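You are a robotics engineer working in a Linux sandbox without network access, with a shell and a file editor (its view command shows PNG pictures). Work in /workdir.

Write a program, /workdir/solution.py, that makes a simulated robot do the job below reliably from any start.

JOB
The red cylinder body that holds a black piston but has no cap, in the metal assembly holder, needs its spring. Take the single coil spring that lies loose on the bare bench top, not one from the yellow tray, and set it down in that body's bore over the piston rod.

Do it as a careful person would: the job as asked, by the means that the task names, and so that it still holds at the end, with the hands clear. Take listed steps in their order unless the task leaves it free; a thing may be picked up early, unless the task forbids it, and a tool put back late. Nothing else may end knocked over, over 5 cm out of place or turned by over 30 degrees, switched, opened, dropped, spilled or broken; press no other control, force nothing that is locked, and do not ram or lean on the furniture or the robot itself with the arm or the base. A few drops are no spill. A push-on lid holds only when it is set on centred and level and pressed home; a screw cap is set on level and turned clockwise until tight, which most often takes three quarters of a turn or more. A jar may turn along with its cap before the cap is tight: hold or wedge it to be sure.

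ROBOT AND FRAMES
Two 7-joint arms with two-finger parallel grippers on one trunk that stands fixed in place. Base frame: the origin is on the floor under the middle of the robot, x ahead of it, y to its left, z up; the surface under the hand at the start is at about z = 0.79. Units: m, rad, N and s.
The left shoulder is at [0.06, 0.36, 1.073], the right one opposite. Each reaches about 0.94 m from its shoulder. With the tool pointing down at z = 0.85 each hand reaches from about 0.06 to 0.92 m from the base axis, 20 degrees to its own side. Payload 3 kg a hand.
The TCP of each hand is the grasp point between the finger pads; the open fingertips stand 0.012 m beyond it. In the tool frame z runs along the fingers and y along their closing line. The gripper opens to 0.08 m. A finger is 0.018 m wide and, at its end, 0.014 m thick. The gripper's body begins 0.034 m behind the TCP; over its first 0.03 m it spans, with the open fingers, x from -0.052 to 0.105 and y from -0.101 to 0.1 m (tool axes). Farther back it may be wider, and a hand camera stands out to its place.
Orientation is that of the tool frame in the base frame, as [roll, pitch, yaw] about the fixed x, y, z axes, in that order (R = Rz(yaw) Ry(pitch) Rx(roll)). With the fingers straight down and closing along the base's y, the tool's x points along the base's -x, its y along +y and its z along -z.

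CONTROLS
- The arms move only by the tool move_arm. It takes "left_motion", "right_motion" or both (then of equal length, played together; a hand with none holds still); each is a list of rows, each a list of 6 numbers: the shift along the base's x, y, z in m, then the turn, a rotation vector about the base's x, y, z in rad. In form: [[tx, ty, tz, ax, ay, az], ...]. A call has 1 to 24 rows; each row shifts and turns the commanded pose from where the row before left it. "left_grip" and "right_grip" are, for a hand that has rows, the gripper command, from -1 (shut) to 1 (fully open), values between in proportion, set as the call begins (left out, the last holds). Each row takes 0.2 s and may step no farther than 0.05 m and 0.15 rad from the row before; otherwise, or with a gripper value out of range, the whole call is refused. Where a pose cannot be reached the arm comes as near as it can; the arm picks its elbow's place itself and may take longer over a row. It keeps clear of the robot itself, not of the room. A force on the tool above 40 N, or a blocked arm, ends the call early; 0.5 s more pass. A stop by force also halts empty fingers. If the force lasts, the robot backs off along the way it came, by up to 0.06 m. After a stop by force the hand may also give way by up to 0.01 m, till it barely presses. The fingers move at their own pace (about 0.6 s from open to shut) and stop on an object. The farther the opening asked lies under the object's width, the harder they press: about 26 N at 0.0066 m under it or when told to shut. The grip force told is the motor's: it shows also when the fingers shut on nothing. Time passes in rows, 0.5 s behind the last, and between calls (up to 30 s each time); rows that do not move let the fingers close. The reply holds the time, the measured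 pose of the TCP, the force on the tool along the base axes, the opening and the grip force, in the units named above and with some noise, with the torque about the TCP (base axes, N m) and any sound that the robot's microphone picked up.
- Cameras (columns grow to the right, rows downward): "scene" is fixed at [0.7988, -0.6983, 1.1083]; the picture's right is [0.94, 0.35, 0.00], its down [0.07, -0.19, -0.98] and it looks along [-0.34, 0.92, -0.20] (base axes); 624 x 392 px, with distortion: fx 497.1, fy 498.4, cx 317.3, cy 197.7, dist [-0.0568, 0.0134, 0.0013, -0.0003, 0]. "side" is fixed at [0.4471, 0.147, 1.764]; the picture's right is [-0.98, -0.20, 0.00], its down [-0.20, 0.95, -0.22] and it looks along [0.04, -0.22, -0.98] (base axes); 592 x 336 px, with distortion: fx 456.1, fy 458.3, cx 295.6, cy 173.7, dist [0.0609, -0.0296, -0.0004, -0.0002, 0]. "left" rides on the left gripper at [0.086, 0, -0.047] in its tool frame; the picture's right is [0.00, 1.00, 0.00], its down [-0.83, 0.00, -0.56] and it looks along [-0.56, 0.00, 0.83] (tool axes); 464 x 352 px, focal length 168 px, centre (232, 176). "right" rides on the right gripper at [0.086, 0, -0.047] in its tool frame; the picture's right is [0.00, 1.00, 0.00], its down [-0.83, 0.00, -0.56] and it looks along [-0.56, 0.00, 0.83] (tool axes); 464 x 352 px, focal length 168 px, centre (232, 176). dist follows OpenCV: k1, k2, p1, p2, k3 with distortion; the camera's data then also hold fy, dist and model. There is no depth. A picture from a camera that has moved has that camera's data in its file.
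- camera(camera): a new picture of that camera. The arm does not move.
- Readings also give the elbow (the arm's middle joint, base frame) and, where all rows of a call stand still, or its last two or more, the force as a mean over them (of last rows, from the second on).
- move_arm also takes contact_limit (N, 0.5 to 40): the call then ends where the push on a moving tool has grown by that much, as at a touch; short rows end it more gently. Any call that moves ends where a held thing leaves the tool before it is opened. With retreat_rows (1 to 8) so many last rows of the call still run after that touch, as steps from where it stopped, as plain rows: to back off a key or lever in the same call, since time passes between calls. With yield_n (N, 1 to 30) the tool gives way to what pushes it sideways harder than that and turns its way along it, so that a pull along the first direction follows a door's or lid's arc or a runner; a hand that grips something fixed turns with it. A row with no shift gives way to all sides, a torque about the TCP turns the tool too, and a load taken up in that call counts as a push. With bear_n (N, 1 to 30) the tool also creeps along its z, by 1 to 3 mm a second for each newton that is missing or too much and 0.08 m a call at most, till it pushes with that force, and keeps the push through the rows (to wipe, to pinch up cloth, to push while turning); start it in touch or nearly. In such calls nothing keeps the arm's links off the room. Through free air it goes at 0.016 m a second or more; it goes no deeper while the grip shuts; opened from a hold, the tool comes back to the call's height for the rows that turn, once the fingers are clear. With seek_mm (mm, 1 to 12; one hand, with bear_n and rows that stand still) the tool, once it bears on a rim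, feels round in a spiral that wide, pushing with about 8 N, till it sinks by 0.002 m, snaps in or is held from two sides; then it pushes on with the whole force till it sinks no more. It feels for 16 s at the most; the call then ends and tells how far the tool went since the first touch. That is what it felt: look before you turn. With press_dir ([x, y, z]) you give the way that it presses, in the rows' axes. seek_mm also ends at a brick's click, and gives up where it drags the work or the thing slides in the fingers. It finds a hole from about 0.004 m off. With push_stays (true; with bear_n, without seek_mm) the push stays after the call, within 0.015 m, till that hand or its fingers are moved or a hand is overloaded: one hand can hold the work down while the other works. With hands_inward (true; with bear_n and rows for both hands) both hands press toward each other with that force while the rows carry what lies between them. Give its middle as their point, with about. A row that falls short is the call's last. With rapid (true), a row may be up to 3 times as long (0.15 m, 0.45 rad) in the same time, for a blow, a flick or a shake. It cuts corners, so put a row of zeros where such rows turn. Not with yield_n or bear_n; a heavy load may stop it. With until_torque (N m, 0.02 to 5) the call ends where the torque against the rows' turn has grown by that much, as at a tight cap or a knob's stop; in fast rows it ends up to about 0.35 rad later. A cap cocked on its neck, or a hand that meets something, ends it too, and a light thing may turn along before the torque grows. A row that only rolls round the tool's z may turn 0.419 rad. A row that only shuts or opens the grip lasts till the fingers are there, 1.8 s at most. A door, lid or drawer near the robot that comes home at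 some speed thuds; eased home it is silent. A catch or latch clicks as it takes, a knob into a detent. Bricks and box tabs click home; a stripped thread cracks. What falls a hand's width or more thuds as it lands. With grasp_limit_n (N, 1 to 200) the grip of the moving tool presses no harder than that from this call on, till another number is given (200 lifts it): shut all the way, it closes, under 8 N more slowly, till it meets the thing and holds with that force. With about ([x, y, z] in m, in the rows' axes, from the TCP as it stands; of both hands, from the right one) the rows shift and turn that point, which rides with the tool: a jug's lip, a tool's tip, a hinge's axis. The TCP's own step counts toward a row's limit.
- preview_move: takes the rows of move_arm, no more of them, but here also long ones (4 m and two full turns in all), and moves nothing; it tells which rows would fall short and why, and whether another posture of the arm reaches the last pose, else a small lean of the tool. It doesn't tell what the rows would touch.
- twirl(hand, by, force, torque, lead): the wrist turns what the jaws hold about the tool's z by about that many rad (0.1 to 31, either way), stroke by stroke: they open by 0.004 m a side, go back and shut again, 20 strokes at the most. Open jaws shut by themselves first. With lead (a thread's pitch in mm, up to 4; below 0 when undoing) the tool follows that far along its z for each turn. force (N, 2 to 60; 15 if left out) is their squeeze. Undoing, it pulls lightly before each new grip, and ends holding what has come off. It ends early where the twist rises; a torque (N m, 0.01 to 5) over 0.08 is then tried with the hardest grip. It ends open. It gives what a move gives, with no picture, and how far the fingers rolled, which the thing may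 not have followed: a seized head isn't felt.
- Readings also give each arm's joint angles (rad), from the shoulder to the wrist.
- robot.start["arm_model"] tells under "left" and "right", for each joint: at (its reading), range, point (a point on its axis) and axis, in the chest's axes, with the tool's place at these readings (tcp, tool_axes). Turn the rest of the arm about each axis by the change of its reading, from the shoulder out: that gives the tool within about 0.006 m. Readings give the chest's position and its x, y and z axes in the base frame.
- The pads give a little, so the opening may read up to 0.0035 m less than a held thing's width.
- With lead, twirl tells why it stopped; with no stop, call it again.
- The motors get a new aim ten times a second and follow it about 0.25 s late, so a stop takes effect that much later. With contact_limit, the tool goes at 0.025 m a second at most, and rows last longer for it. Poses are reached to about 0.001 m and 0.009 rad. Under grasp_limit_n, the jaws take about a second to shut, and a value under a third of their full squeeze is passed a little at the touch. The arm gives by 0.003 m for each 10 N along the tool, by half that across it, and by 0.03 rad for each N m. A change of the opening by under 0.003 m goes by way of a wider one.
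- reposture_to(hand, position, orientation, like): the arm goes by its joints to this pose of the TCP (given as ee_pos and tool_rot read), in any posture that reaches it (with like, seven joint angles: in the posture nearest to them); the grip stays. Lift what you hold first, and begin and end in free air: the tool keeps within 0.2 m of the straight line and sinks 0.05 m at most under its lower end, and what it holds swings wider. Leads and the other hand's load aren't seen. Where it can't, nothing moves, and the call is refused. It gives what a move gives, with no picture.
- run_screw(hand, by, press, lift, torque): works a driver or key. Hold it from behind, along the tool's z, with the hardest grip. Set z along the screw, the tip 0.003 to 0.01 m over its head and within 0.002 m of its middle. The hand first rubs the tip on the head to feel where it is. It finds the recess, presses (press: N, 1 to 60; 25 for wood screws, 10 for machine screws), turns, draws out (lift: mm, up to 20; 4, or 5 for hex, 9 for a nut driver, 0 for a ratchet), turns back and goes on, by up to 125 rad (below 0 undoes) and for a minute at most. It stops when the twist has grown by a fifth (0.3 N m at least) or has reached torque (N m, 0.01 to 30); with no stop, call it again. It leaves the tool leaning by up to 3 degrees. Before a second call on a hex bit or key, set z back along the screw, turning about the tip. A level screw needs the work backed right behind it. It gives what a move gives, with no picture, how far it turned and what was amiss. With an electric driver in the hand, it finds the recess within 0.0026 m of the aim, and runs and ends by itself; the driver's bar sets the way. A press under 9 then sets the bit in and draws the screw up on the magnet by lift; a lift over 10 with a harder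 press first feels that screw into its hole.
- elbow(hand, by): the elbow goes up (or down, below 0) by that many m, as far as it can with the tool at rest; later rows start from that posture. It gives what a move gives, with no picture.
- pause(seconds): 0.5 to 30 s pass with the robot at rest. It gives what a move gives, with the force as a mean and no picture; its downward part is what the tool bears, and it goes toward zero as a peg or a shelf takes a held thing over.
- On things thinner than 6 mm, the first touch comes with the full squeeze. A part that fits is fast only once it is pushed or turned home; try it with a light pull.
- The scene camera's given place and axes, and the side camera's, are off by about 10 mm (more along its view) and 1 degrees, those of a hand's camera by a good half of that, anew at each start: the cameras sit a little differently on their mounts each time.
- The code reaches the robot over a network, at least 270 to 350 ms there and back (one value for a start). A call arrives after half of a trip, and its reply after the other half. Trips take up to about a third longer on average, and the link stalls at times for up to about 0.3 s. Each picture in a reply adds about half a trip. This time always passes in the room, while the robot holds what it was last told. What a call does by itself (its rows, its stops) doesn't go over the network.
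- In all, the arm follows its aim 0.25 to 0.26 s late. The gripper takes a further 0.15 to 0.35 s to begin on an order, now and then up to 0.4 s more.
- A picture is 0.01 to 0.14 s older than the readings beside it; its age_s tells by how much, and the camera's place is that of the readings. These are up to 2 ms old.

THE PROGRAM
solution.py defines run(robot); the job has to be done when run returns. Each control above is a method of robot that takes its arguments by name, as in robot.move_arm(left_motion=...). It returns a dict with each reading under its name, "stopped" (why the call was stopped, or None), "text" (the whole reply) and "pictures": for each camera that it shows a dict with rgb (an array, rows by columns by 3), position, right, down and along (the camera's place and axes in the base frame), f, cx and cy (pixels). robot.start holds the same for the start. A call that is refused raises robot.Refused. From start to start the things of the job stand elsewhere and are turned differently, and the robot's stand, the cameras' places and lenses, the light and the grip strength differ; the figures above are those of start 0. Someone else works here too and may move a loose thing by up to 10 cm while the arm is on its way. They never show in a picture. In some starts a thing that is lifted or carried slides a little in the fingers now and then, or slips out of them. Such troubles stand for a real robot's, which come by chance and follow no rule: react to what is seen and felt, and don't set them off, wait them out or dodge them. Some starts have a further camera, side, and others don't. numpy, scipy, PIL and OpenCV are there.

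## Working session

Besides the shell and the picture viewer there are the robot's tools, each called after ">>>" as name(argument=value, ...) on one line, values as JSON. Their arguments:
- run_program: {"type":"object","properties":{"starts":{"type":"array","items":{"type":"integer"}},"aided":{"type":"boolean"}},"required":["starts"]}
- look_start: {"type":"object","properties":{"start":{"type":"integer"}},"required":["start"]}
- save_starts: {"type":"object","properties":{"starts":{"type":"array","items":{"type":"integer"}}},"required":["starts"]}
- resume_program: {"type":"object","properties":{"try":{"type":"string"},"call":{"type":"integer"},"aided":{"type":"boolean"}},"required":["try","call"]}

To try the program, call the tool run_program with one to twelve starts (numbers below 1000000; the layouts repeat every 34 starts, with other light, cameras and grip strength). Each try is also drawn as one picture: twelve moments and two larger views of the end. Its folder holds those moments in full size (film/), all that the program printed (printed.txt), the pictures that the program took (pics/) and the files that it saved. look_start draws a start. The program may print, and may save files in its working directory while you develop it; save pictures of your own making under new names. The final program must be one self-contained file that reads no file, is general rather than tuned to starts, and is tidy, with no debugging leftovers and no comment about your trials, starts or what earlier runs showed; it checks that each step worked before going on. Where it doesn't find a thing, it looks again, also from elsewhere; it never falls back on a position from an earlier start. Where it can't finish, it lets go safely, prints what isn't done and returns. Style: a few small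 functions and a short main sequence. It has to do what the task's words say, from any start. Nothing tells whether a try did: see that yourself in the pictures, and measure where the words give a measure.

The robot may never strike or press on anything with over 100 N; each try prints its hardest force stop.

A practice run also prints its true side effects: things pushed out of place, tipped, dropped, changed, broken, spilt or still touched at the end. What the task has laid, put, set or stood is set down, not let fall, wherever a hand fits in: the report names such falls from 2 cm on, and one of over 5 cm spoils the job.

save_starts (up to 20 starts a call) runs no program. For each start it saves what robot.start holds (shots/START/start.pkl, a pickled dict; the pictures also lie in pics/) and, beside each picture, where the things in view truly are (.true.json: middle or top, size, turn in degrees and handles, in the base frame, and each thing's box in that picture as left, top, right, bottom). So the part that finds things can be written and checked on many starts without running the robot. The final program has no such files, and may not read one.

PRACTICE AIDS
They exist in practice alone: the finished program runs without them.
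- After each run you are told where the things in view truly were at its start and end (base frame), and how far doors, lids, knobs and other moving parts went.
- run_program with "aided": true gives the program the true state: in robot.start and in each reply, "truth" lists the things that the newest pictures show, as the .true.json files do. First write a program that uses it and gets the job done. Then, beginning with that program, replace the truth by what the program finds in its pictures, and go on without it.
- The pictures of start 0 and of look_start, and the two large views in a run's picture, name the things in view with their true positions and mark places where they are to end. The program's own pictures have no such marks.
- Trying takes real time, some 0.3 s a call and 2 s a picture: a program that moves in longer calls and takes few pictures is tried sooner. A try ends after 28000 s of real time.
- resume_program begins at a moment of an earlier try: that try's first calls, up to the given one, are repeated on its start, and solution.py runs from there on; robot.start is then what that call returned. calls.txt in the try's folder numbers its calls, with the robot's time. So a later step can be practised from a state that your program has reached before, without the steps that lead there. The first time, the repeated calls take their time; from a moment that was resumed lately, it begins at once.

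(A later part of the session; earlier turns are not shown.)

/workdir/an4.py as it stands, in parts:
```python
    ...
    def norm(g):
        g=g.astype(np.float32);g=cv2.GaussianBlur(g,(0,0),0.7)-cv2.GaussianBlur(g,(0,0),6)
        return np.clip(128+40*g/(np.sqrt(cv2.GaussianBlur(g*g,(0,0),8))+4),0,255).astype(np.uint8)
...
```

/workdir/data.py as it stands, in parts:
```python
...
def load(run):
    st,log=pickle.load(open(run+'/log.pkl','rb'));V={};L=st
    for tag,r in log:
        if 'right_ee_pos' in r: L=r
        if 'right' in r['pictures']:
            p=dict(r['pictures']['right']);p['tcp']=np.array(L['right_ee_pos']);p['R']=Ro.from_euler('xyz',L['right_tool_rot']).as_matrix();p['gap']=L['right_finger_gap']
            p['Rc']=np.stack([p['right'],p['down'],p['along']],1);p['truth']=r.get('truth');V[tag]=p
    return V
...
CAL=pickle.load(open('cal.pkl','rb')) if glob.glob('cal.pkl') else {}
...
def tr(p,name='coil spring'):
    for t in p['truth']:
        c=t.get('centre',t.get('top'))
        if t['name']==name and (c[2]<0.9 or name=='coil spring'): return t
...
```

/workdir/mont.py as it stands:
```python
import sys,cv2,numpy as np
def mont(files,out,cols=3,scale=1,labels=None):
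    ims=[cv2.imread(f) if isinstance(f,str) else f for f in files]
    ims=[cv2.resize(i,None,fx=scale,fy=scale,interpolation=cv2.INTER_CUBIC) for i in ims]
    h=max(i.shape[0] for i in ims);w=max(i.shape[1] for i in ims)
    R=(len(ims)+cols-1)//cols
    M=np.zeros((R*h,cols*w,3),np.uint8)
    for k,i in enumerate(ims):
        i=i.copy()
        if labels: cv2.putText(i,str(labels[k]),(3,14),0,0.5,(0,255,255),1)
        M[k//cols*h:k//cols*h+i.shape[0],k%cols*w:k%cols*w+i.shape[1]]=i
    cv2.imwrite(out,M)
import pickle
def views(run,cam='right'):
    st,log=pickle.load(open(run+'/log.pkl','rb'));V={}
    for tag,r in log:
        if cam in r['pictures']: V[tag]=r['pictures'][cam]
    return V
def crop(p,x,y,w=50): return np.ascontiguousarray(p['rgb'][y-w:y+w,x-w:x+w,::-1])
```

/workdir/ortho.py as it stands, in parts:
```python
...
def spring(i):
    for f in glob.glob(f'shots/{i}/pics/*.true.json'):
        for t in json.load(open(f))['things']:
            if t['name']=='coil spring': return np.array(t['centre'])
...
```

View /workdir/v/a.png

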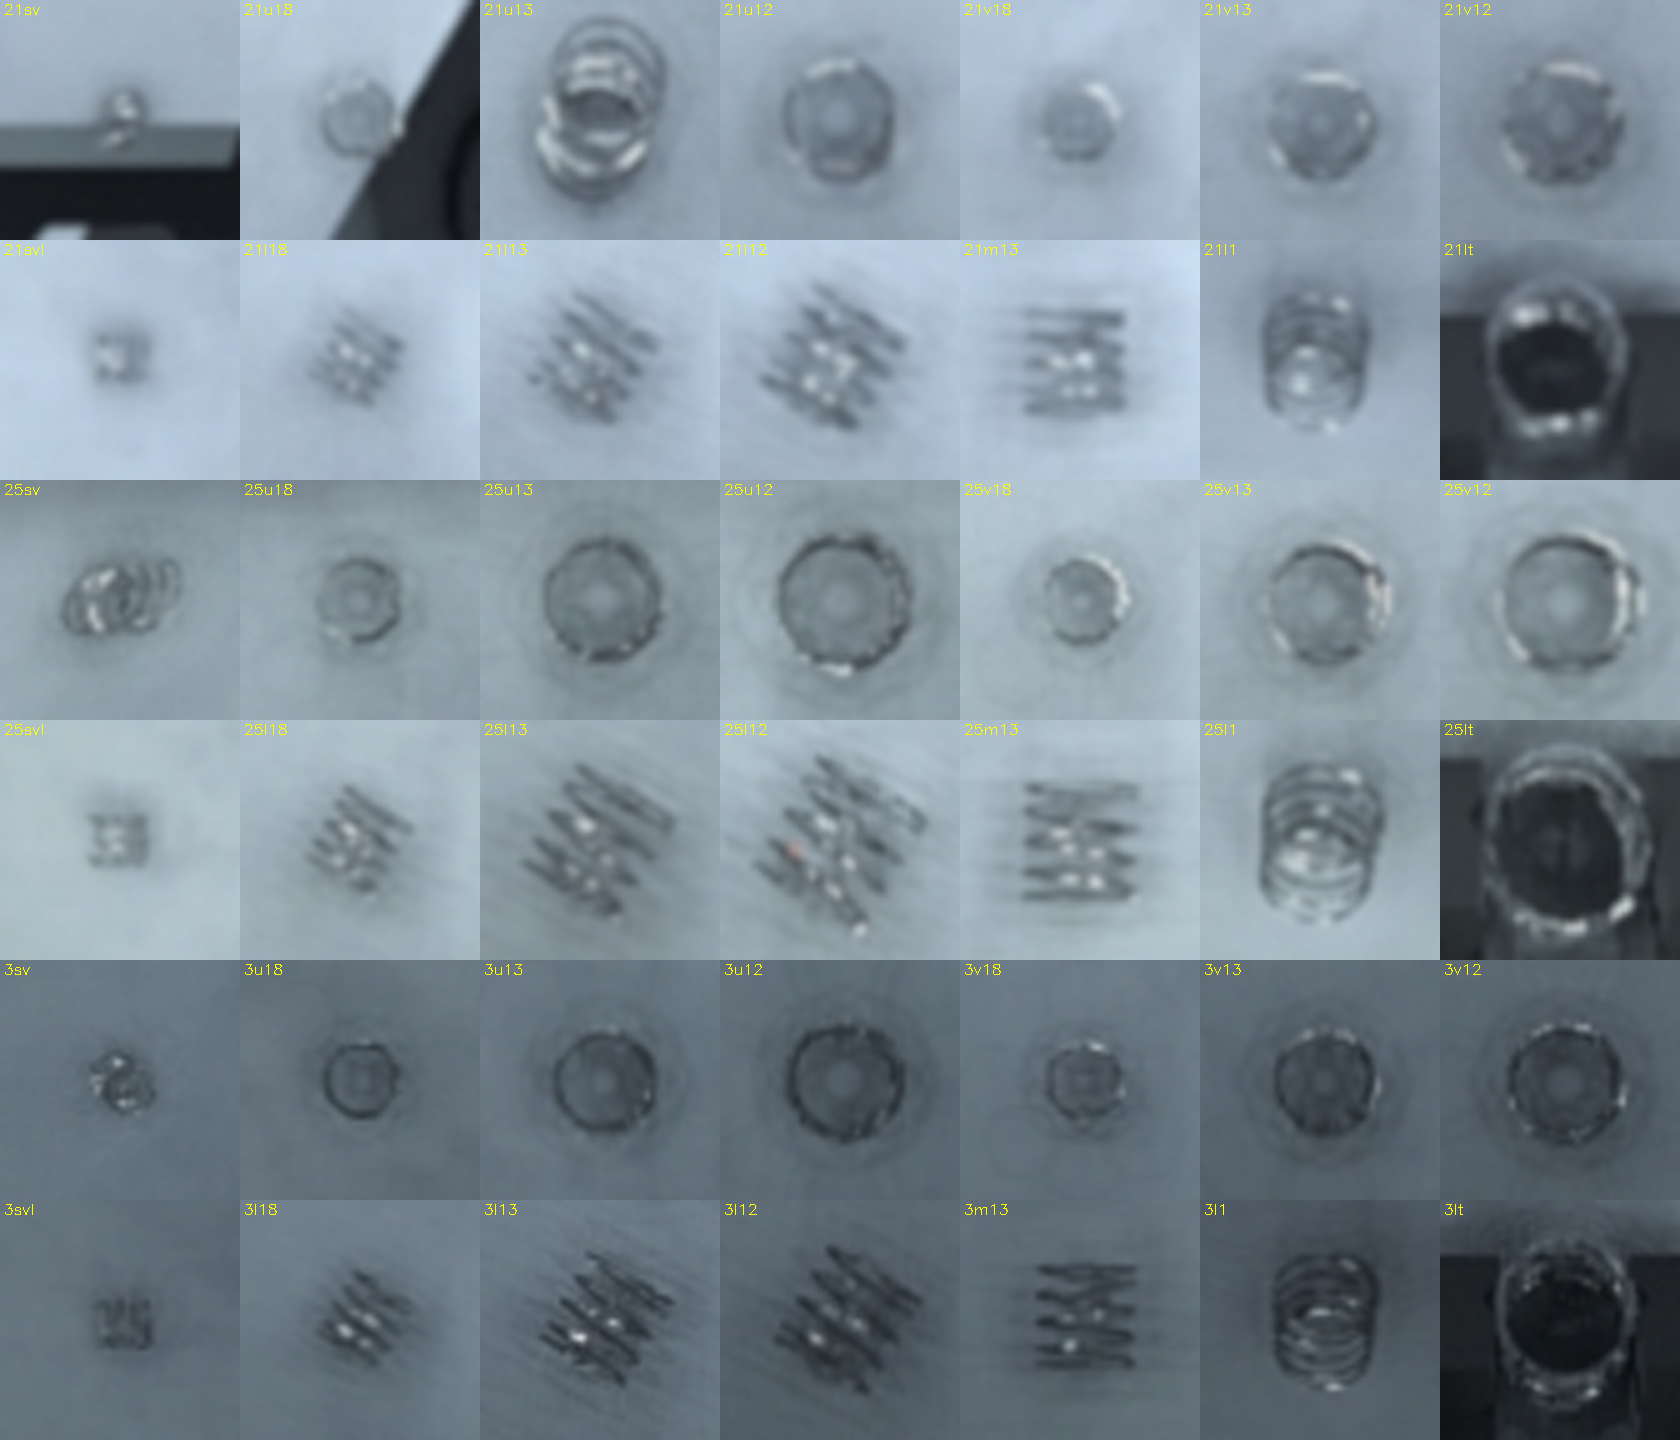

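```bash
cd /workdir; cat > vis.py <<'E'
"""Pick the loose coil spring off the bench and set it into the red cylinder body's bore."""
import cv2
import numpy as np
from scipy.ndimage import gaussian_filter, map_coordinates, maximum_filter, median_filter
from scipy.optimize import least_squares, minimize
from scipy.spatial.transform import Rotation

MM = 0.001
UP = np.array([0.0, 0.0, 1.0])
SPRING_RADIUS, SPRING_HALF = 8.0 * MM, 8.3 * MM
BORE_WALL_RADIUS = 10.8 * MM
BORE_OVER_BENCH = 49.5 * MM
STRIP = np.array([[-0.545, -0.45], [-0.268, 0.255]])


def ahead(angle):
    """Level unit vector(s) at this angle from the base's x."""
    return np.stack([np.cos(angle), np.sin(angle), np.zeros_like(angle)], -1)


def grid(centre, half_x, half_y, step):
    """Level grid of points round a centre."""
    x, y = np.meshgrid(np.arange(-half_x, half_x + step / 2, step),
                       np.arange(-half_y, half_y + step / 2, step), indexing="ij")
    return centre + np.stack([x, y, 0 * x], -1)


def circles(centre, radii):
    """Level circles round one or more centres: [..., radius, angle, xyz]."""
    spokes = ahead(np.linspace(0, 2 * np.pi, 48, endpoint=False))
    return centre[..., None, None, :] + np.array(radii)[:, None, None] * spokes


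def climb(score, start, steps):
    """The local maximum of a score near a start."""
    simplex = start + np.vstack([0 * start, np.diag(steps)])
    return minimize(lambda x: -score(x), start, method="Nelder-Mead",
                    options=dict(initial_simplex=simplex, xatol=1e-5, fatol=1e-3)).x


class View:
    """A picture of the hand camera, with the poses of the camera and the tool."""

    def __init__(self, picture, tcp, tool, mount):
        bias, shift, turn = mount
        axes = np.column_stack([picture["right"], picture["down"], picture["along"]])
        self.place = np.array(picture["position"]) - bias + axes @ shift
        self.axes = axes @ Rotation.from_rotvec(turn).as_matrix()
        self.lens = np.array([[picture["f"], 0, picture["cx"] - 0.5],
                              [0, picture["f"], picture["cy"] - 0.5], [0, 0, 1]])
        self.tcp, self.tool = tcp, tool
        self.rgb = np.asarray(picture["rgb"], np.float32)
        self.grey = np.log(self.rgb.mean(2) + 12)
        self.finger_row = self.pixels(tcp + tool @ [0.013, 0, 0.016])[1]

    def pixels(self, points):
        seen = (points - self.place) @ self.axes @ self.lens.T
        return seen[..., :2] / np.maximum(seen[..., 2:], 1e-6)

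    def rays(self, pixels):
        return np.c_[pixels, np.ones(len(pixels))] @ np.linalg.inv(self.lens).T @ self.axes.T

    def shows(self, points):
        """Which points lie in the picture, above the fingers."""
        column, row = np.moveaxis(self.pixels(points), -1, 0)
        return (column > 3) & (column < self.rgb.shape[1] - 4) & (row > 3) & (row < self.finger_row)

    def sample(self, image, points):
        return map_coordinates(image, np.moveaxis(self.pixels(points)[..., ::-1], -1, 0), order=1, mode="nearest")
E
cat > tv.py <<'E'
import data,glob,pickle,numpy as np
from vis import *
def views(run):
    V=data.load(run);x=data.CAL[run,'cam']
    b=np.mean([p['position']-p['tcp']-p['R']@[.086,0,-.0476] for p in V.values()],0)
    out={}
    for k,p in V.items():
        v=View(p,p['tcp'],p['R'],(b,x[:3],x[3:]));v.truth=p['truth'];v.bias=b
        t=data.tr(p);v.spring=None if t is None else np.array(t['centre'])-b;v.t=t;out[k]=v
    t=[data.tr(p,'holder body bore') for p in V.values()];t=[a for a in t if a][0]
    bore=np.array([round((t['top'][0]-.0225)/.05)*.05+.0225,t['top'][1],.8395])-b
    return out,bore
RUNS=[r for r in sorted(glob.glob('runs/*')) if (r,'cam') in data.CAL]
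E
cat > t4.py <<'E'
from tv import *
from mont import mont
import time
def blobs(view,bore,dbg=None):
    middle=np.r_[bore[:2]+STRIP.mean(0),bore[2]-BORE_OVER_BENCH+SPRING_HALF]
    half=(STRIP[1]-STRIP[0])/2
    pts=grid(middle,*(half+.02),1.5*MM)
    plan=view.sample(view.grey,pts)
    odd=np.minimum(abs(plan-median_filter(plan,(1,29))),abs(plan-median_filter(plan,(29,1))))
    odd=np.sqrt(np.minimum(odd,.25))
    score=gaussian_filter(odd,3.5)-gaussian_filter(odd,10)
    ok=view.shows(pts)&(abs(pts-middle)[...,:2]<half).all(-1)
    pk=ok&(score==maximum_filter(score,11))
    o=np.argsort(-score[pk])
    if dbg is not None: dbg+=[cv2.cvtColor(np.clip(a,0,255).astype(np.uint8)[::-1,::-1],8) for a in (np.exp(plan)*(.5+.5*ok),score*2000)]
    return pts[pk][o],score[pk][o]
dbg=[];lab=[]
for run in RUNS:
    V,bore=views(run);s=run[5:]+' '
    for k in ('c4','c6','sv','svl','s95','u18','h94'):
        v=V.get(k)
        if v is None or v.spring is None or v.spring[2]>.805 or not v.shows(v.spring): continue
        d=[];t=time.time();P,S=blobs(v,bore,d);e=np.linalg.norm((P-v.spring)[:,:2],axis=1);i=e.argmin();j=np.where(e>.012)[0][0]
        s+=f'| {k} #{i} e{e[i]*1000:.0f} {S[i]*100:.1f}/{S[j]*100:.1f} '
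        if i>0: dbg+=d;lab+=[run[5:]+k]*2;s+=str(np.round((P[j]-bore)[:2],3))
    print(s)
print(time.time()-t)
if dbg: mont(dbg[:24],'v/a.png',4,.9,lab)
E
python t4.py
```

```text
006_start11 | c4 #1 e7 12.4/5.8 [-0.308 -0.436]| c6 #0 e3 13.6/13.0 | s95 #0 e5 13.0/11.4 
006_start17 | s95 #0 e1 23.5/6.3 
006_start2 | c4 #1 e7 14.7/16.7 [-0.289  0.255]| c6 #0 e2 18.7/18.2 | s95 #0 e1 17.1/15.7 
006_start20 | s95 #0 e2 21.6/5.0 
006_start21 | s95 #0 e4 10.2/5.6 
006_start25 | c4 #0 e3 16.5/13.8 | c6 #0 e2 18.8/17.7 | s95 #0 e2 22.2/16.7 
006_start27 | s95 #0 e3 21.1/17.1 
006_start3 | s95 #0 e1 22.1/6.8 
006_start30 | s95 #0 e4 20.8/10.1 
006_start31 | c4 #0 e7 18.4/10.8 | c6 #1 e3 10.7/10.8 [-0.269 -0.434]| s95 #0 e10 13.0/10.9 | h94 #0 e2 21.3/14.6 
007_start2 | c4 #0 e5 18.3/4.7 | c6 #0 e2 18.2/17.5 | s95 #1 e2 15.4/15.8 [-0.272 -0.086]
007_start31 | c4 #0 e9 16.1/12.2 | c6 #2 e7 11.0/12.9 [-0.269 -0.089]| s95 #0 e11 13.4/10.2 
008_start21 | sv #2 e9 13.6/16.3 [-0.271 -0.089]| svl #0 e3 17.7/14.8 | u18 #1 e0 3.8/3.9 [-0.409  0.016]
008_start25 | c4 #0 e2 17.3/13.9 | c6 #0 e2 17.8/17.6 | sv #0 e2 17.6/14.2 | svl #0 e5 18.8/14.5 | u18 #0 e5 17.2/14.6 
008_start3 | sv #0 e1 18.8/12.1 | svl #0 e1 21.8/5.8 | u18 #0 e1 18.0/5.0 
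0.163466215133667
```

View /workdir/v/a.png

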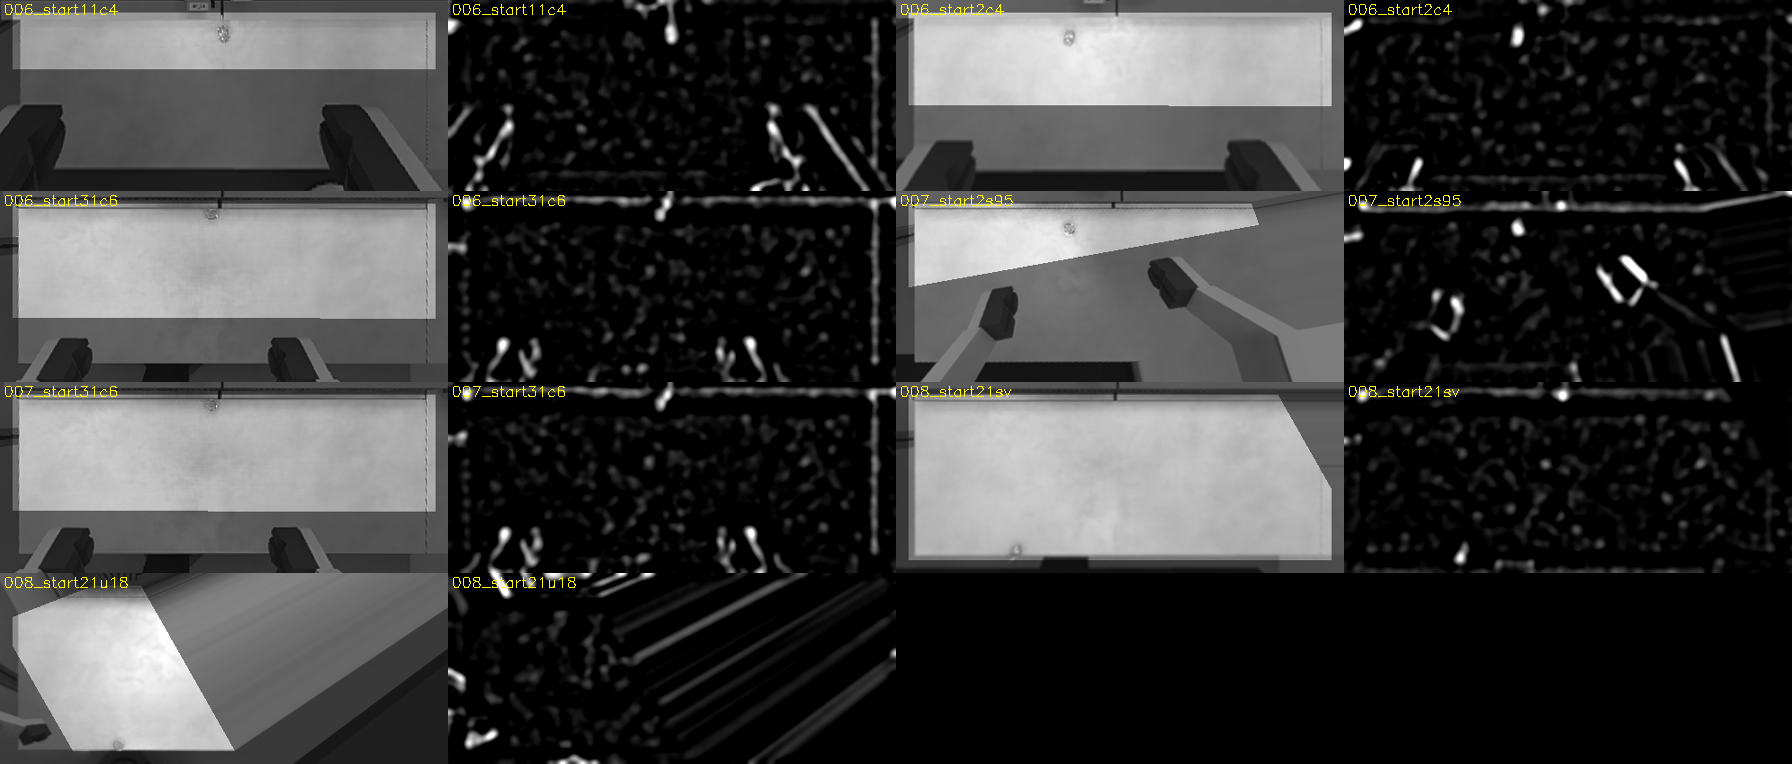

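```bash
cd /workdir; cat >> vis.py <<'E'


def matched_pixels(first, second):
    """Pixels that show the same spots of the station in two views."""
    def from_level(view):
        return view.lens @ view.axes.T @ np.c_[np.eye(3)[:, :2], ROUGH_BENCH * UP + 0.02 * UP - view.place]

    def warped(image):
        return cv2.warpPerspective(image, across, image.shape[::-1], flags=cv2.INTER_CUBIC | cv2.WARP_INVERSE_MAP)

    def detail(grey):
        band = gaussian_filter(grey, 0.7) - gaussian_filter(grey, 6)
        return np.clip(128 + 40 * band / (np.sqrt(gaussian_filter(band ** 2, 8)) + 4), 0, 255).astype(np.uint8)

    across = from_level(second) @ np.linalg.inv(from_level(first))
    free = np.zeros(first.grey.shape, np.uint8)
    free[8:int(first.finger_row) - 12, 8:-8] = 255
    one, two = first.rgb.mean(2), warped(second.rgb.mean(2))
    corners = cv2.goodFeaturesToTrack(one, 400, 0.01, 5, mask=free * (warped(free) > 250))
    if corners is None:
        return np.zeros((0, 2)), np.zeros((0, 2))
    one, two, flow = detail(one), detail(two), dict(winSize=(11, 11), maxLevel=2)
    there, found, error = cv2.calcOpticalFlowPyrLK(one, two, corners, None, **flow)
    back, found_back, _ = cv2.calcOpticalFlowPyrLK(two, one, there, None, **flow)
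    good = ((found & found_back) > 0) & (error < 14) & (np.linalg.norm(back - corners, axis=2) < 0.3)
    return corners[good], cv2.perspectiveTransform(there, across)[good]


def fit_mount(views):
    """How the camera truly sits on the hand, and the median miss of the matched rays in pixels."""
    pairs = [(one, two, *matched_pixels(one, two)) for k, one in enumerate(views) for two in views[k + 1:k + 4]]
    pairs = [(one, two, one.rays(a) @ one.axes, two.rays(b) @ two.axes) for one, two, a, b in pairs]

    def misses(x):
        turn, out = Rotation.from_rotvec(x[3:]).as_matrix(), []
        for one, two, a, b in pairs:
            a, b = a @ (one.axes @ turn).T, b @ (two.axes @ turn).T
            base = two.place - one.place + (two.axes - one.axes) @ x[:3]
            slopes = np.c_[np.cross(base, b) @ one.axes[:, :2], np.cross(base, a) @ two.axes[:, :2]]
            out.append(one.lens[0, 0] * (a * np.cross(base, b)).sum(1) / np.linalg.norm(slopes, axis=1))
        return np.concatenate(out)

    x = np.zeros(6)
    if len(misses(x)) < 200:
        return np.zeros((3, 3)), np.inf
    for scale in (2, 0.25):
        x = least_squares(misses, x, loss="cauchy", f_scale=scale, x_scale=MM).x
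    bias = np.linalg.lstsq(np.vstack([np.c_[np.eye(3), view.tool] for view in views]),
                           np.concatenate([view.place - view.tcp for view in views]), rcond=None)[0][:3]
    return np.array([bias, x[:3], x[3:]]), np.median(abs(misses(x)))


def redness(view):
    return np.clip((view.rgb[..., 0] - view.rgb[..., 1:].max(2)) / (view.rgb[..., 0] + 30), 0, 0.4) / 0.4


def spot_body(views):
    """Rough place of the low red ring with a black middle, or None."""
    step = 2 * MM
    points = grid(np.array([0.75, 0, ROUGH_BENCH + BORE_OVER_BENCH]), 0.3, 0.5, step)
    radius = np.linalg.norm(grid(0 * UP, 0.034, 0.034, step), axis=-1) / MM
    middle, rim, outside = (zone / zone.sum() for zone in (radius < 4.5, abs(radius - 15) < 3, abs(radius - 31) < 3))
    total = count = 0
    for view in views:
        red, shown = view.sample(redness(view), points), view.shows(points)
        bright = view.sample(view.rgb.max(2), points) / np.percentile(view.rgb, 90)
        ring = cv2.filter2D(red, -1, rim - outside) - cv2.filter2D(bright, -1, middle)
        total, count = total + ring * shown, count + shown
    score = total / np.maximum(count, 2)
    return points.reshape(-1, 3)[score.argmax()], score.max()


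def wall_contrast(view, centre):
    """How clearly the bright top of the bore's wall stands out round these centres."""
    inner, wall, outer = np.moveaxis(view.sample(np.log(view.rgb[..., 0] + 12), circles(
        centre, BORE_WALL_RADIUS + np.array([-2, 0, 2]) * MM)), -2, 0)
    return np.tanh(4 * (wall - np.maximum(inner, outer))).mean(-1)


def fit_bore(views, rough):
    """Middle of the bore's mouth from close views, and how well it fits."""
    def score(centre):
        return np.mean([wall_contrast(view, centre) for view in views], 0)

    trials = np.array([grid(rough + z * UP, 0.008, 0.008, MM) for z in np.arange(-6, 7, 2) * MM]).reshape(-1, 3)
    bore = climb(score, trials[score(trials).argmax()], [MM, MM, MM])
    return bore, score(bore)
E
sed -i 's/^BORE_OVER_BENCH = .*/&\nROUGH_BENCH = 0.79/' vis.py
cat > t5.py <<'E'
from tv import *
import time
np.set_printoptions(precision=2,suppress=True)
for run in RUNS:
    V,bore=views(run);L=data.load(run)
    raw=[View(L[f'c{k}'],L[f'c{k}']['tcp'],L[f'c{k}']['R'],np.zeros((3,3))) for k in range(7)]
    t=time.time();m,e=fit_mount(raw);t1=time.time()
    cv=[View(L[f'c{k}'],L[f'c{k}']['tcp'],L[f'c{k}']['R'],m) for k in range(7)]
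    p,s=spot_body(cv);t2=time.time()
    ks=[k for k in ('B0','B1','B2','b94','b90') if k in V]
    b,q=fit_bore([View(L[k],L[k]['tcp'],L[k]['R'],m) for k in ks],p)
    print(run[5:],(m[1]-data.CAL[run,'cam'][:3])*1000,round(e,2),(p-bore)*1000,round(s,2),ks,(b-bore+m[0]-V['c0'].bias)*1000,round(q,2),np.round([t1-t,t2-t1,time.time()-t2],1))
E
python t5.py
```

```text
006_start11 [-0.03  0.14  0.07] 0.13 [-1.92 -2.09 -0.18] 0.88 ['b94', 'b90'] [ 1.12 -0.74  2.  ] 0.98 [1.1 1.1 0.3]
006_start17 [ 0.03 -0.06 -0.17] 0.14 [-1.46 -0.23  0.12] 0.86 ['b94', 'b90'] [ 1.61 -0.19  2.55] 0.99 [1.1 1.1 0.2]
006_start2 [-0.02  0.04 -0.03] 0.17 [-2.45  2.44  0.04] 0.83 ['b94', 'b90'] [0.68 2.4  3.27] 0.96 [1.  1.  0.2]
006_start20 [-0.03 -0.23 -0.02] 0.16 [-1.37  0.28 -0.13] 0.86 ['b94', 'b90'] [-0.42  2.07  2.14] 0.95 [1.1 1.  0.1]
006_start21 [-0.05  0.    0.02] 0.19 [-1.75  1.46 -0.08] 0.79 ['b94', 'b90'] [-0.47  1.71  2.93] 0.79 [1.  1.  0.1]
006_start25 [ 0.02  0.03 -0.  ] 0.18 [-2.61 -0.42 -0.02] 0.82 ['b94', 'b90'] [ 0.61 -0.25  2.66] 0.93 [1.1 1.1 0.1]
006_start27 [0.06 0.11 0.04] 0.16 [-1.61 -0.57 -0.21] 0.86 ['b94', 'b90'] [-0.39  2.03  2.98] 0.93 [1.1 1.  0.2]
006_start3 [0.02 0.15 0.08] 0.14 [-1.28 -0.24  0.03] 0.89 ['b94', 'b90'] [1.69 1.15 3.7 ] 0.96 [1.  1.  0.2]
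006_start30 [ 0.01  0.01 -0.03] 0.14 [-3.27 -2.01  0.1 ] 0.88 ['b94', 'b90'] [0.19 2.18 3.65] 0.97 [1.1 1.  0.1]
006_start31 [-0.06  0.13  0.03] 0.13 [-1.01 -1.62  0.02] 0.88 ['b94', 'b90'] [2.37 0.28 3.37] 0.98 [1.  1.  0.2]
007_start2 [ 0.    0.21 -0.05] 0.14 [-2.41  2.57 -0.1 ] 0.85 [] [-10.02  -5.42  -6.84] nan [1. 1. 0.]
007_start31 [ 0.09  0.16 -0.05] 0.14 [-1.02 -1.43  0.09] 0.88 ['b94', 'b90'] [ 2.24 -0.53 -1.95] 0.74 [1.  1.  0.1]
008_start21 [0.07 0.31 0.17] 0.17 [-1.75 -0.38  0.  ] 0.8 ['B0', 'B1', 'B2'] [-1.31  1.09  0.5 ] 0.84 [1.  1.  0.2]
008_start25 [ 0.02 -0.13 -0.18] 0.16 [-0.6  -0.42 -0.18] 0.82 ['B0', 'B1', 'B2'] [ 0.   -0.82  0.21] 0.95 [1.  1.1 0.3]
008_start3 [0.11 0.3  0.14] 0.15 [-1.25 -0.12 -0.04] 0.89 ['B0', 'B1', 'B2'] [ 0.73  0.39 -0.44] 0.96 [1.1 1.  0.2]
numpy/_core/fromnumeric.py:3860: RuntimeWarning: Mean of empty slice.
  return _methods._mean(a, axis=axis, dtype=dtype,
numpy/_core/_methods.py:144: RuntimeWarning: invalid value encountered in scalar divide
  ret = ret.dtype.type(ret / rcount)
```

```bash
cd /workdir; sed -i "s/np.array(t\['centre'\])-b;/np.array(t['centre']);/; s/,.8395\])-b/,.8395])/" tv.py; sed -i "s/(b-bore+m\[0\]-V\['c0'\].bias)/(b-bore)/" t5.py
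cat > t6.py <<'E'
from tv import *
from mont import mont
import time
np.set_printoptions(precision=2,suppress=True)
def relief(view,points):
    plan=view.sample(view.grey,points)
    return plan
def close_up(view,guess,dbg=None):
    step=.5*MM
    pts=grid(guess,.03,.03,step);plan=view.sample(view.grey,pts)
    gx,gy=(gaussian_filter(plan,1.0,order=o)/.5 for o in ((1,0),(0,1)))
    g=gx+1j*gy;edge=(g/np.sqrt(abs(g)**2+.015**2))**2
    off=grid(0*UP,.012,.012,step);w=(off[...,0]+1j*off[...,1])/MM;r=abs(w)
    def corr(a,k): return fftconvolve(a,np.conj(k[::-1,::-1])/abs(k).sum(),'same')
    band=np.exp(-.5*((r-8)/1.0)**2)
    ring=corr(edge,band*np.exp(2j*np.angle(w))).real-abs(corr(edge,band+0j))-0*corr(abs(edge),1.*(r<4)).real
    flat=plan-median_filter(plan,(1,61));flat=flat-median_filter(flat,(61,1))
    g=gaussian_filter(flat,1.0,order=(1,0))/.5+1j*gaussian_filter(flat,1.0,order=(0,1))/.5;e2=(g/np.sqrt(abs(g)**2+.015**2))**2
    st=corr(e2,np.exp(-(r/8.5)**4)+0j)
    near=np.linalg.norm(pts-guess,axis=-1)<.015
    i=np.argmax(ring*near);j=np.argmax(abs(st)*near)
    P=pts.reshape(-1,3)
    return P[i],ring.flat[i],P[j],abs(st).flat[j],np.degrees(np.angle(st.flat[j])/2),abs(st).flat[i]
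from scipy.signal import fftconvolve
for run in RUNS:
    V,bore=views(run)
    for k,v in V.items():
        if k[0] in 'uvlm' and k[1]=='1' and len(k)>2 or k=='s95':
            if v.spring is None or np.linalg.norm((v.spring-v.place)[:2])>.02 and k!='s95': continue
            if k=='s95': continue
            g=v.spring.copy();g[2]=.7983
            a,r,b,s,an,s2=close_up(v,g+[.002,-.002,0])
            print(run[5:],k,v.t['tilt'],'ring',((a-g)*1000)[:2],round(r,2),round(s2,2),'stripe',((b-g)*1000)[:2],round(s,2),round(an))
E
python t6.py
```

```text
008_start21 u18 0 ring [-1.5  0. ] 0.43 0.11 stripe [-8.5 -3. ] 0.18 13
008_start21 u12 0 ring [-0.5  0.5] 0.45 0.1 stripe [ 5.  -6.5] 0.15 -50
008_start21 u11_0 0 ring [ 2.  -1.5] 0.36 0.09 stripe [-9.  0.] 0.17 1
008_start21 l18 90 ring [0. 1.] 0.27 0.2 stripe [0.5 2. ] 0.2 -87
008_start21 l13 90 ring [-1.   3.5] 0.19 0.24 stripe [ 2.5 -2. ] 0.33 82
008_start21 l12 90 ring [-2.5  3. ] 0.16 0.15 stripe [ 1. -5.] 0.21 84
008_start21 m13 90 ring [-5.5  0.5] 0.02 0.08 stripe [5.5 1.5] 0.29 87
008_start21 v18 0 ring [-1.   2.5] 0.45 0.06 stripe [-3.5 -8.5] 0.17 75
008_start21 v13 0 ring [-3.   1.5] 0.36 0.16 stripe [-9.5  3. ] 0.21 -11
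008_start21 v12 0 ring [-2.   0.5] 0.28 0.09 stripe [-9.5  2. ] 0.19 -10
008_start25 u18 0 ring [ 1.5 -1. ] 0.47 0.14 stripe [ 9.5 -2. ] 0.23 -19
008_start25 u13 0 ring [-1.5 -0.5] 0.46 0.09 stripe [ 6.5 -7.5] 0.19 -45
008_start25 u12 0 ring [ 1.  -0.5] 0.57 0.11 stripe [-10.  -3.] 0.2 13
008_start25 u11_0 0 ring [ 0.  -0.5] 0.5 0.17 stripe [-9.5 -2.5] 0.2 4
008_start25 l18 90 ring [-7.5  2.5] 0.18 0.15 stripe [ 1. -2.] 0.25 79
008_start25 l13 90 ring [-8.   2.5] 0.06 0.18 stripe [ 0.5 -2.5] 0.32 83
008_start25 l12 90 ring [ 2.5 -2.5] 0.07 0.3 stripe [ 1.5 -2.5] 0.3 83
008_start25 m13 90 ring [-6.5  0. ] 0.19 0.15 stripe [0. 5.] 0.19 87
008_start25 v18 0 ring [ 0.5 -0.5] 0.42 0.1 stripe [-9.5  0. ] 0.18 -5
008_start25 v13 0 ring [1. 1.] 0.38 0.1 stripe [ 2.5 -6.5] 0.22 -73
008_start25 v12 0 ring [ 0.  -0.5] 0.49 0.05 stripe [ -2.5 -10. ] 0.17 82
008_start3 u18 0 ring [-0.5  0.5] 0.62 0.05 stripe [4.5 9.5] 0.22 63
008_start3 u13 0 ring [-1.5  0. ] 0.5 0.05 stripe [-10.5  -1.5] 0.19 13
008_start3 u12 0 ring [-1.  1.] 0.44 0.04 stripe [10.5  2. ] 0.2 12
008_start3 u11_0 0 ring [-1.   0.5] 0.5 0.08 stripe [8.  5.5] 0.18 32
008_start3 l18 90 ring [-1.  6.] 0.05 0.27 stripe [ 0.  -1.5] 0.42 80
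008_start3 l13 90 ring [15.5  2. ] 0.0 0.14 stripe [5.5 2.5] 0.33 86
008_start3 l12 90 ring [-28. -32.] -0.01 0.0 stripe [-1.5 -1.5] 0.4 82
008_start3 m13 90 ring [-28. -32.] -0.01 0.0 stripe [1.5 0. ] 0.37 80
008_start3 v18 0 ring [-1.5  0.5] 0.4 0.04 stripe [6. 7.] 0.18 45
008_start3 v13 0 ring [-1.5  0.5] 0.37 0.05 stripe [5.5 9.5] 0.16 52
008_start3 v12 0 ring [-1.  -0.5] 0.33 0.03 stripe [-10.5   0.5] 0.15 0
```

```bash
cd /workdir; cat > t7.py <<'E'
from tv import *
from mont import mont
ims=[];lab=[]
for run in RUNS[-3:]:
    V,bore=views(run)
    for k in ('u18','u12','u11_0','v18','v13','v12','l18','l13','l12','m13','s83_0','h85'):
        v=V[k];g=v.spring.copy()
        if k!='h85': g[2]=.7983
        pts=grid(g,.018,.018,.00012);P=v.sample(v.grey,pts);P=P-np.median(P)
        im=cv2.cvtColor(np.clip(128+P*300,0,255).astype(np.uint8)[::-1,::-1].copy(),8)
        for dz,col in ((-.008,(255,0,0)),(.008,(0,0,255))):
            c=circles(g+dz*UP,[.008])[0];q=v.place+(c-v.place)*((g[2]-v.place[2])/(c[:,2:]-v.place[2]))
            for a in q[::2]: cv2.circle(im,tuple((150-(a-g)[1::-1]/.00012).astype(int)),1,col,-1)
        ims.append(im);lab.append(run[-2:]+k)
mont(ims,'v/a.png',6,1,lab)
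E
python t7.py
```

```text
(no output)
```

View /workdir/v/a.png

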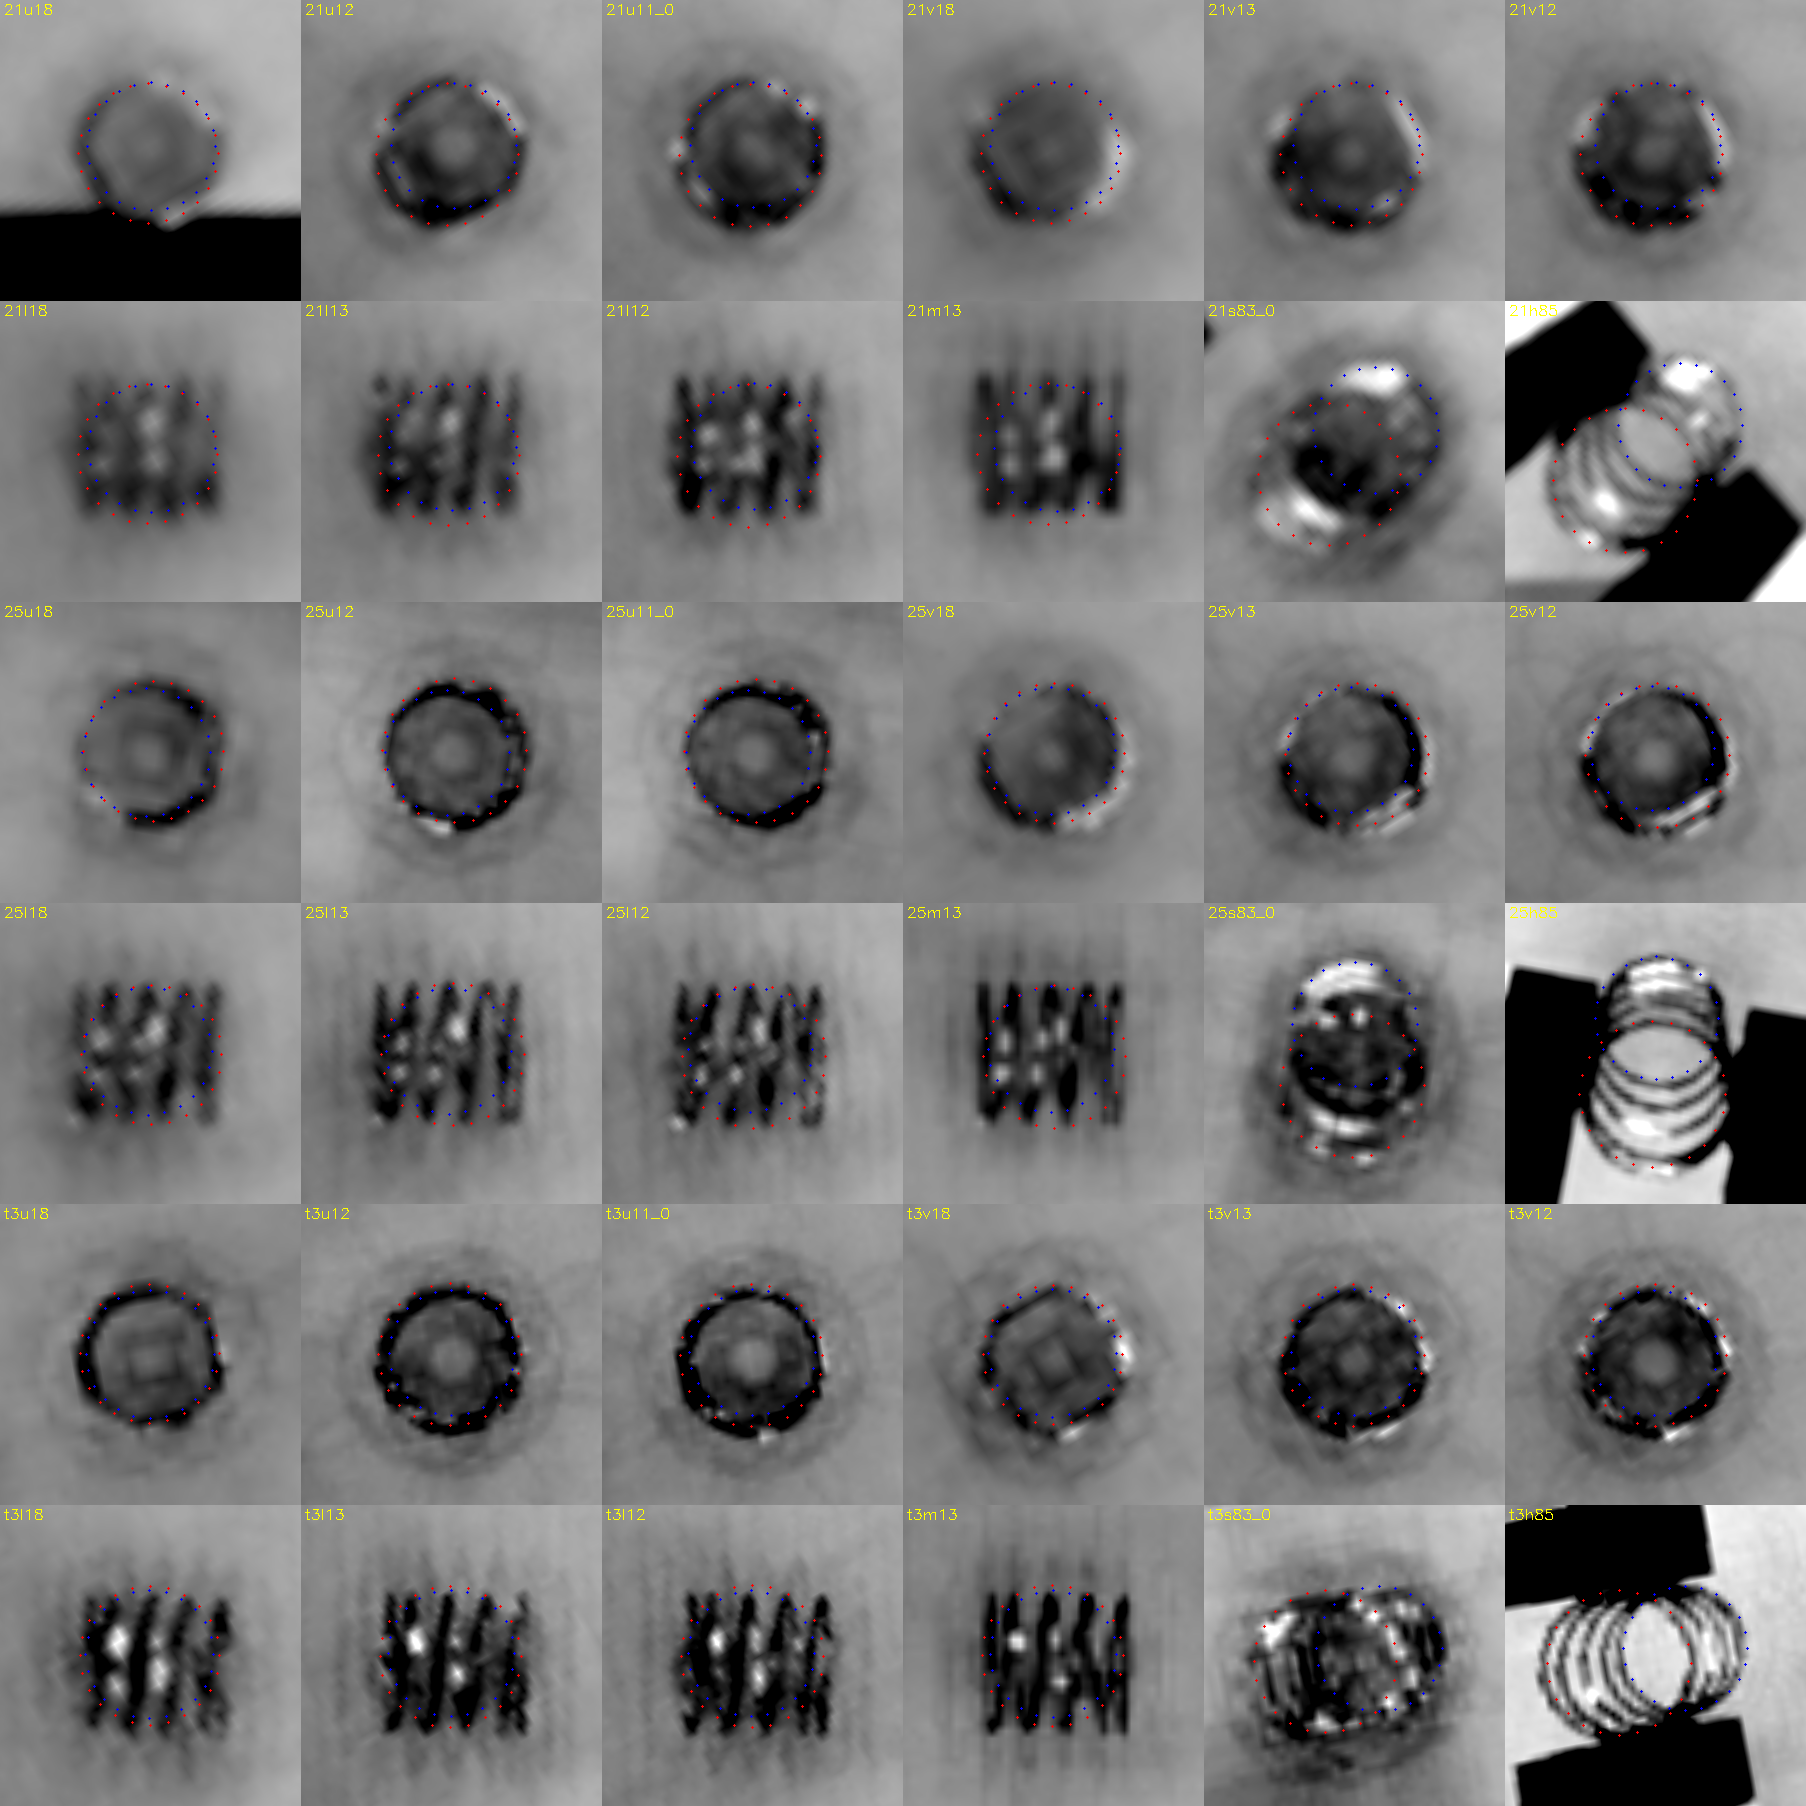

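```bash
cd /workdir; cat > t8.py <<'E'
from tv import *
import itertools
np.set_printoptions(precision=2,suppress=True,linewidth=200)
U=[];Ly=[]
for run in RUNS:
    V,bore=views(run)
    for k,v in V.items():
        if (k[0] in 'uvlm' and k[1]=='1' and len(k)>2) and v.spring is not None and np.linalg.norm((v.spring-v.place)[:2])<.02:
            v.name=run[5:]+k;(U if v.t['tilt'] in (0,180) else Ly).append(v)
def prof(v,c,r): return np.moveaxis(v.sample(v.grey,circles(c,np.array(r)*MM)),-2,0)
def s1(v,c,k=15,d=2.2,r0=8.1):
    i,m,o=prof(v,c,[r0-d,r0,r0+d]);return np.tanh(k*np.maximum(m-np.maximum(i,o),np.minimum(i,o)-m)).mean(-1)
def s2(v,c,k=15,d=2.2,r0=8.1):
    m,o,oo=prof(v,c,[r0,r0+d,r0+2*d]);return (np.tanh(k*abs(m-o))-np.tanh(k*abs(o-oo))).mean(-1)
def s3(v,c,k=15,d=2.2,r0=8.1):
    i,m,o,oo=prof(v,c,[r0-d,r0,r0+d,r0+2*d]);return (np.tanh(k*abs(m-(i+o)/2))-np.tanh(k*abs(o-oo))).mean(-1)
def s4(v,c,k=15,d=2.2,r0=8.1):
    i,m,o=prof(v,c,[r0-d,r0,r0+d]);f=lambda a:np.tanh(k*abs(a-np.roll(a,3,-1))).mean(-1)
    return f(m)-f(o)
def s5(v,c,k=15,d=2.2,r0=8.1): return s1(v,c,k,d,r0)+s4(v,c,k,d,r0)
def s6(v,c,k=15,d=2.2,r0=8.1): return s1(v,c,k,d,r0)+s2(v,c,k,d,r0)
def s7(v,c,k=15,d=2.2,r0=8.1): return s1(v,c,k,d,r0)+s2(v,c,k,d,r0)+s4(v,c,k,d,r0)
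def fit(v,f):
    g=v.spring.copy();g[2]=.7983;P=grid(g,.005,.005,.00025).reshape(-1,3);s=f(v,P);return (P[s.argmax()]-g)[:2]*1000,s.max()
if __name__=='__main__':
  for f in (s1,s2,s3,s4,s5,s6,s7):
    for k,d in ((6,2.2),(15,2.2),(6,3),(15,3)):
        ff=lambda v,c:f(v,c,k,d)
        R=[fit(v,ff) for v in U];e=np.array([r[0] for r in R]);n=np.linalg.norm(e,axis=1)
        print(f.__name__,k,d,'rms',e.std(),'max',n.max().round(2),U[n.argmax()].name,'minU',min(r[1] for r in R).round(2),'maxL',max(fit(v,ff)[1] for v in Ly).round(2))
E
python t8.py
```

```text
s1 6 2.2 rms 0.6994417416768897 max 3.54 008_start21u18 minU 0.12 maxL 0.27
s1 15 2.2 rms 0.5504259714076001 max 2.24 008_start25v12 minU 0.2 maxL 0.35
s1 6 3 rms 0.770044641563072 max 3.78 008_start21u18 minU 0.11 maxL 0.37
s1 15 3 rms 1.0531018172522548 max 4.37 008_start21v18 minU 0.15 maxL 0.46
s2 6 2.2 rms 0.65144071103977 max 1.68 008_start21u18 minU 0.36 maxL 0.33
s2 15 2.2 rms 0.7424358137239861 max 2.93 008_start21u18 minU 0.38 maxL 0.35
s2 6 3 rms 0.6945940811006105 max 2.14 008_start21u18 minU 0.4 maxL 0.42
s2 15 3 rms 0.6514407110397689 max 2.37 008_start21u18 minU 0.37 maxL 0.35
s3 6 2.2 rms 0.7725515759481669 max 4.04 008_start21u18 minU 0.21 maxL 0.29
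s3 15 2.2 rms 0.815834503744476 max 4.04 008_start21u18 minU 0.26 maxL 0.34
s3 6 3 rms 0.6636781976229142 max 2.8 008_start21u18 minU 0.25 maxL 0.37
s3 15 3 rms 0.6417748826496726 max 2.36 008_start21u18 minU 0.24 maxL 0.35
s4 6 2.2 rms 0.7693087400387434 max 3.82 008_start21u18 minU 0.12 maxL 0.34
s4 15 2.2 rms 0.6490377492873589 max 2.25 008_start25u13 minU 0.16 maxL 0.37
s4 6 3 rms 0.8177474778316343 max 2.25 008_start21u18 minU 0.12 maxL 0.4
s4 15 3 rms 0.9714478562949215 max 2.51 008_start3v13 minU 0.19 maxL 0.42
s5 6 2.2 rms 0.5544916027317257 max 1.9 008_start25v12 minU 0.08 maxL 0.46
s5 15 2.2 rms 0.5528336096873987 max 1.9 008_start25v12 minU 0.31 maxL 0.52
s5 6 3 rms 0.9235630731032951 max 4.78 008_start21u18 minU 0.06 maxL 0.61
s5 15 3 rms 0.5477225575051673 max 1.52 008_start21u12 minU 0.24 maxL 0.72
s6 6 2.2 rms 0.504627028110859 max 1.46 008_start3v12 minU 0.29 maxL 0.5
s6 15 2.2 rms 0.557582673242272 max 2.02 008_start25v12 minU 0.35 maxL 0.55
s6 6 3 rms 0.5258549586150153 max 1.58 008_start3v12 minU 0.38 maxL 0.68
s6 15 3 rms 0.49113230142192843 max 1.58 008_start3v12 minU 0.33 maxL 0.69
s7 6 2.2 rms 0.5255577394539981 max 1.9 008_start25v12 minU 0.27 maxL 0.71
s7 15 2.2 rms 0.520816666399992 max 1.68 008_start25v12 minU 0.47 maxL 0.72
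s7 6 3 rms 0.5348773223833649 max 1.6 008_start3v12 minU 0.4 maxL 0.98
s7 15 3 rms 0.5706356105256682 max 1.6 008_start3v12 minU 0.45 maxL 0.96
```

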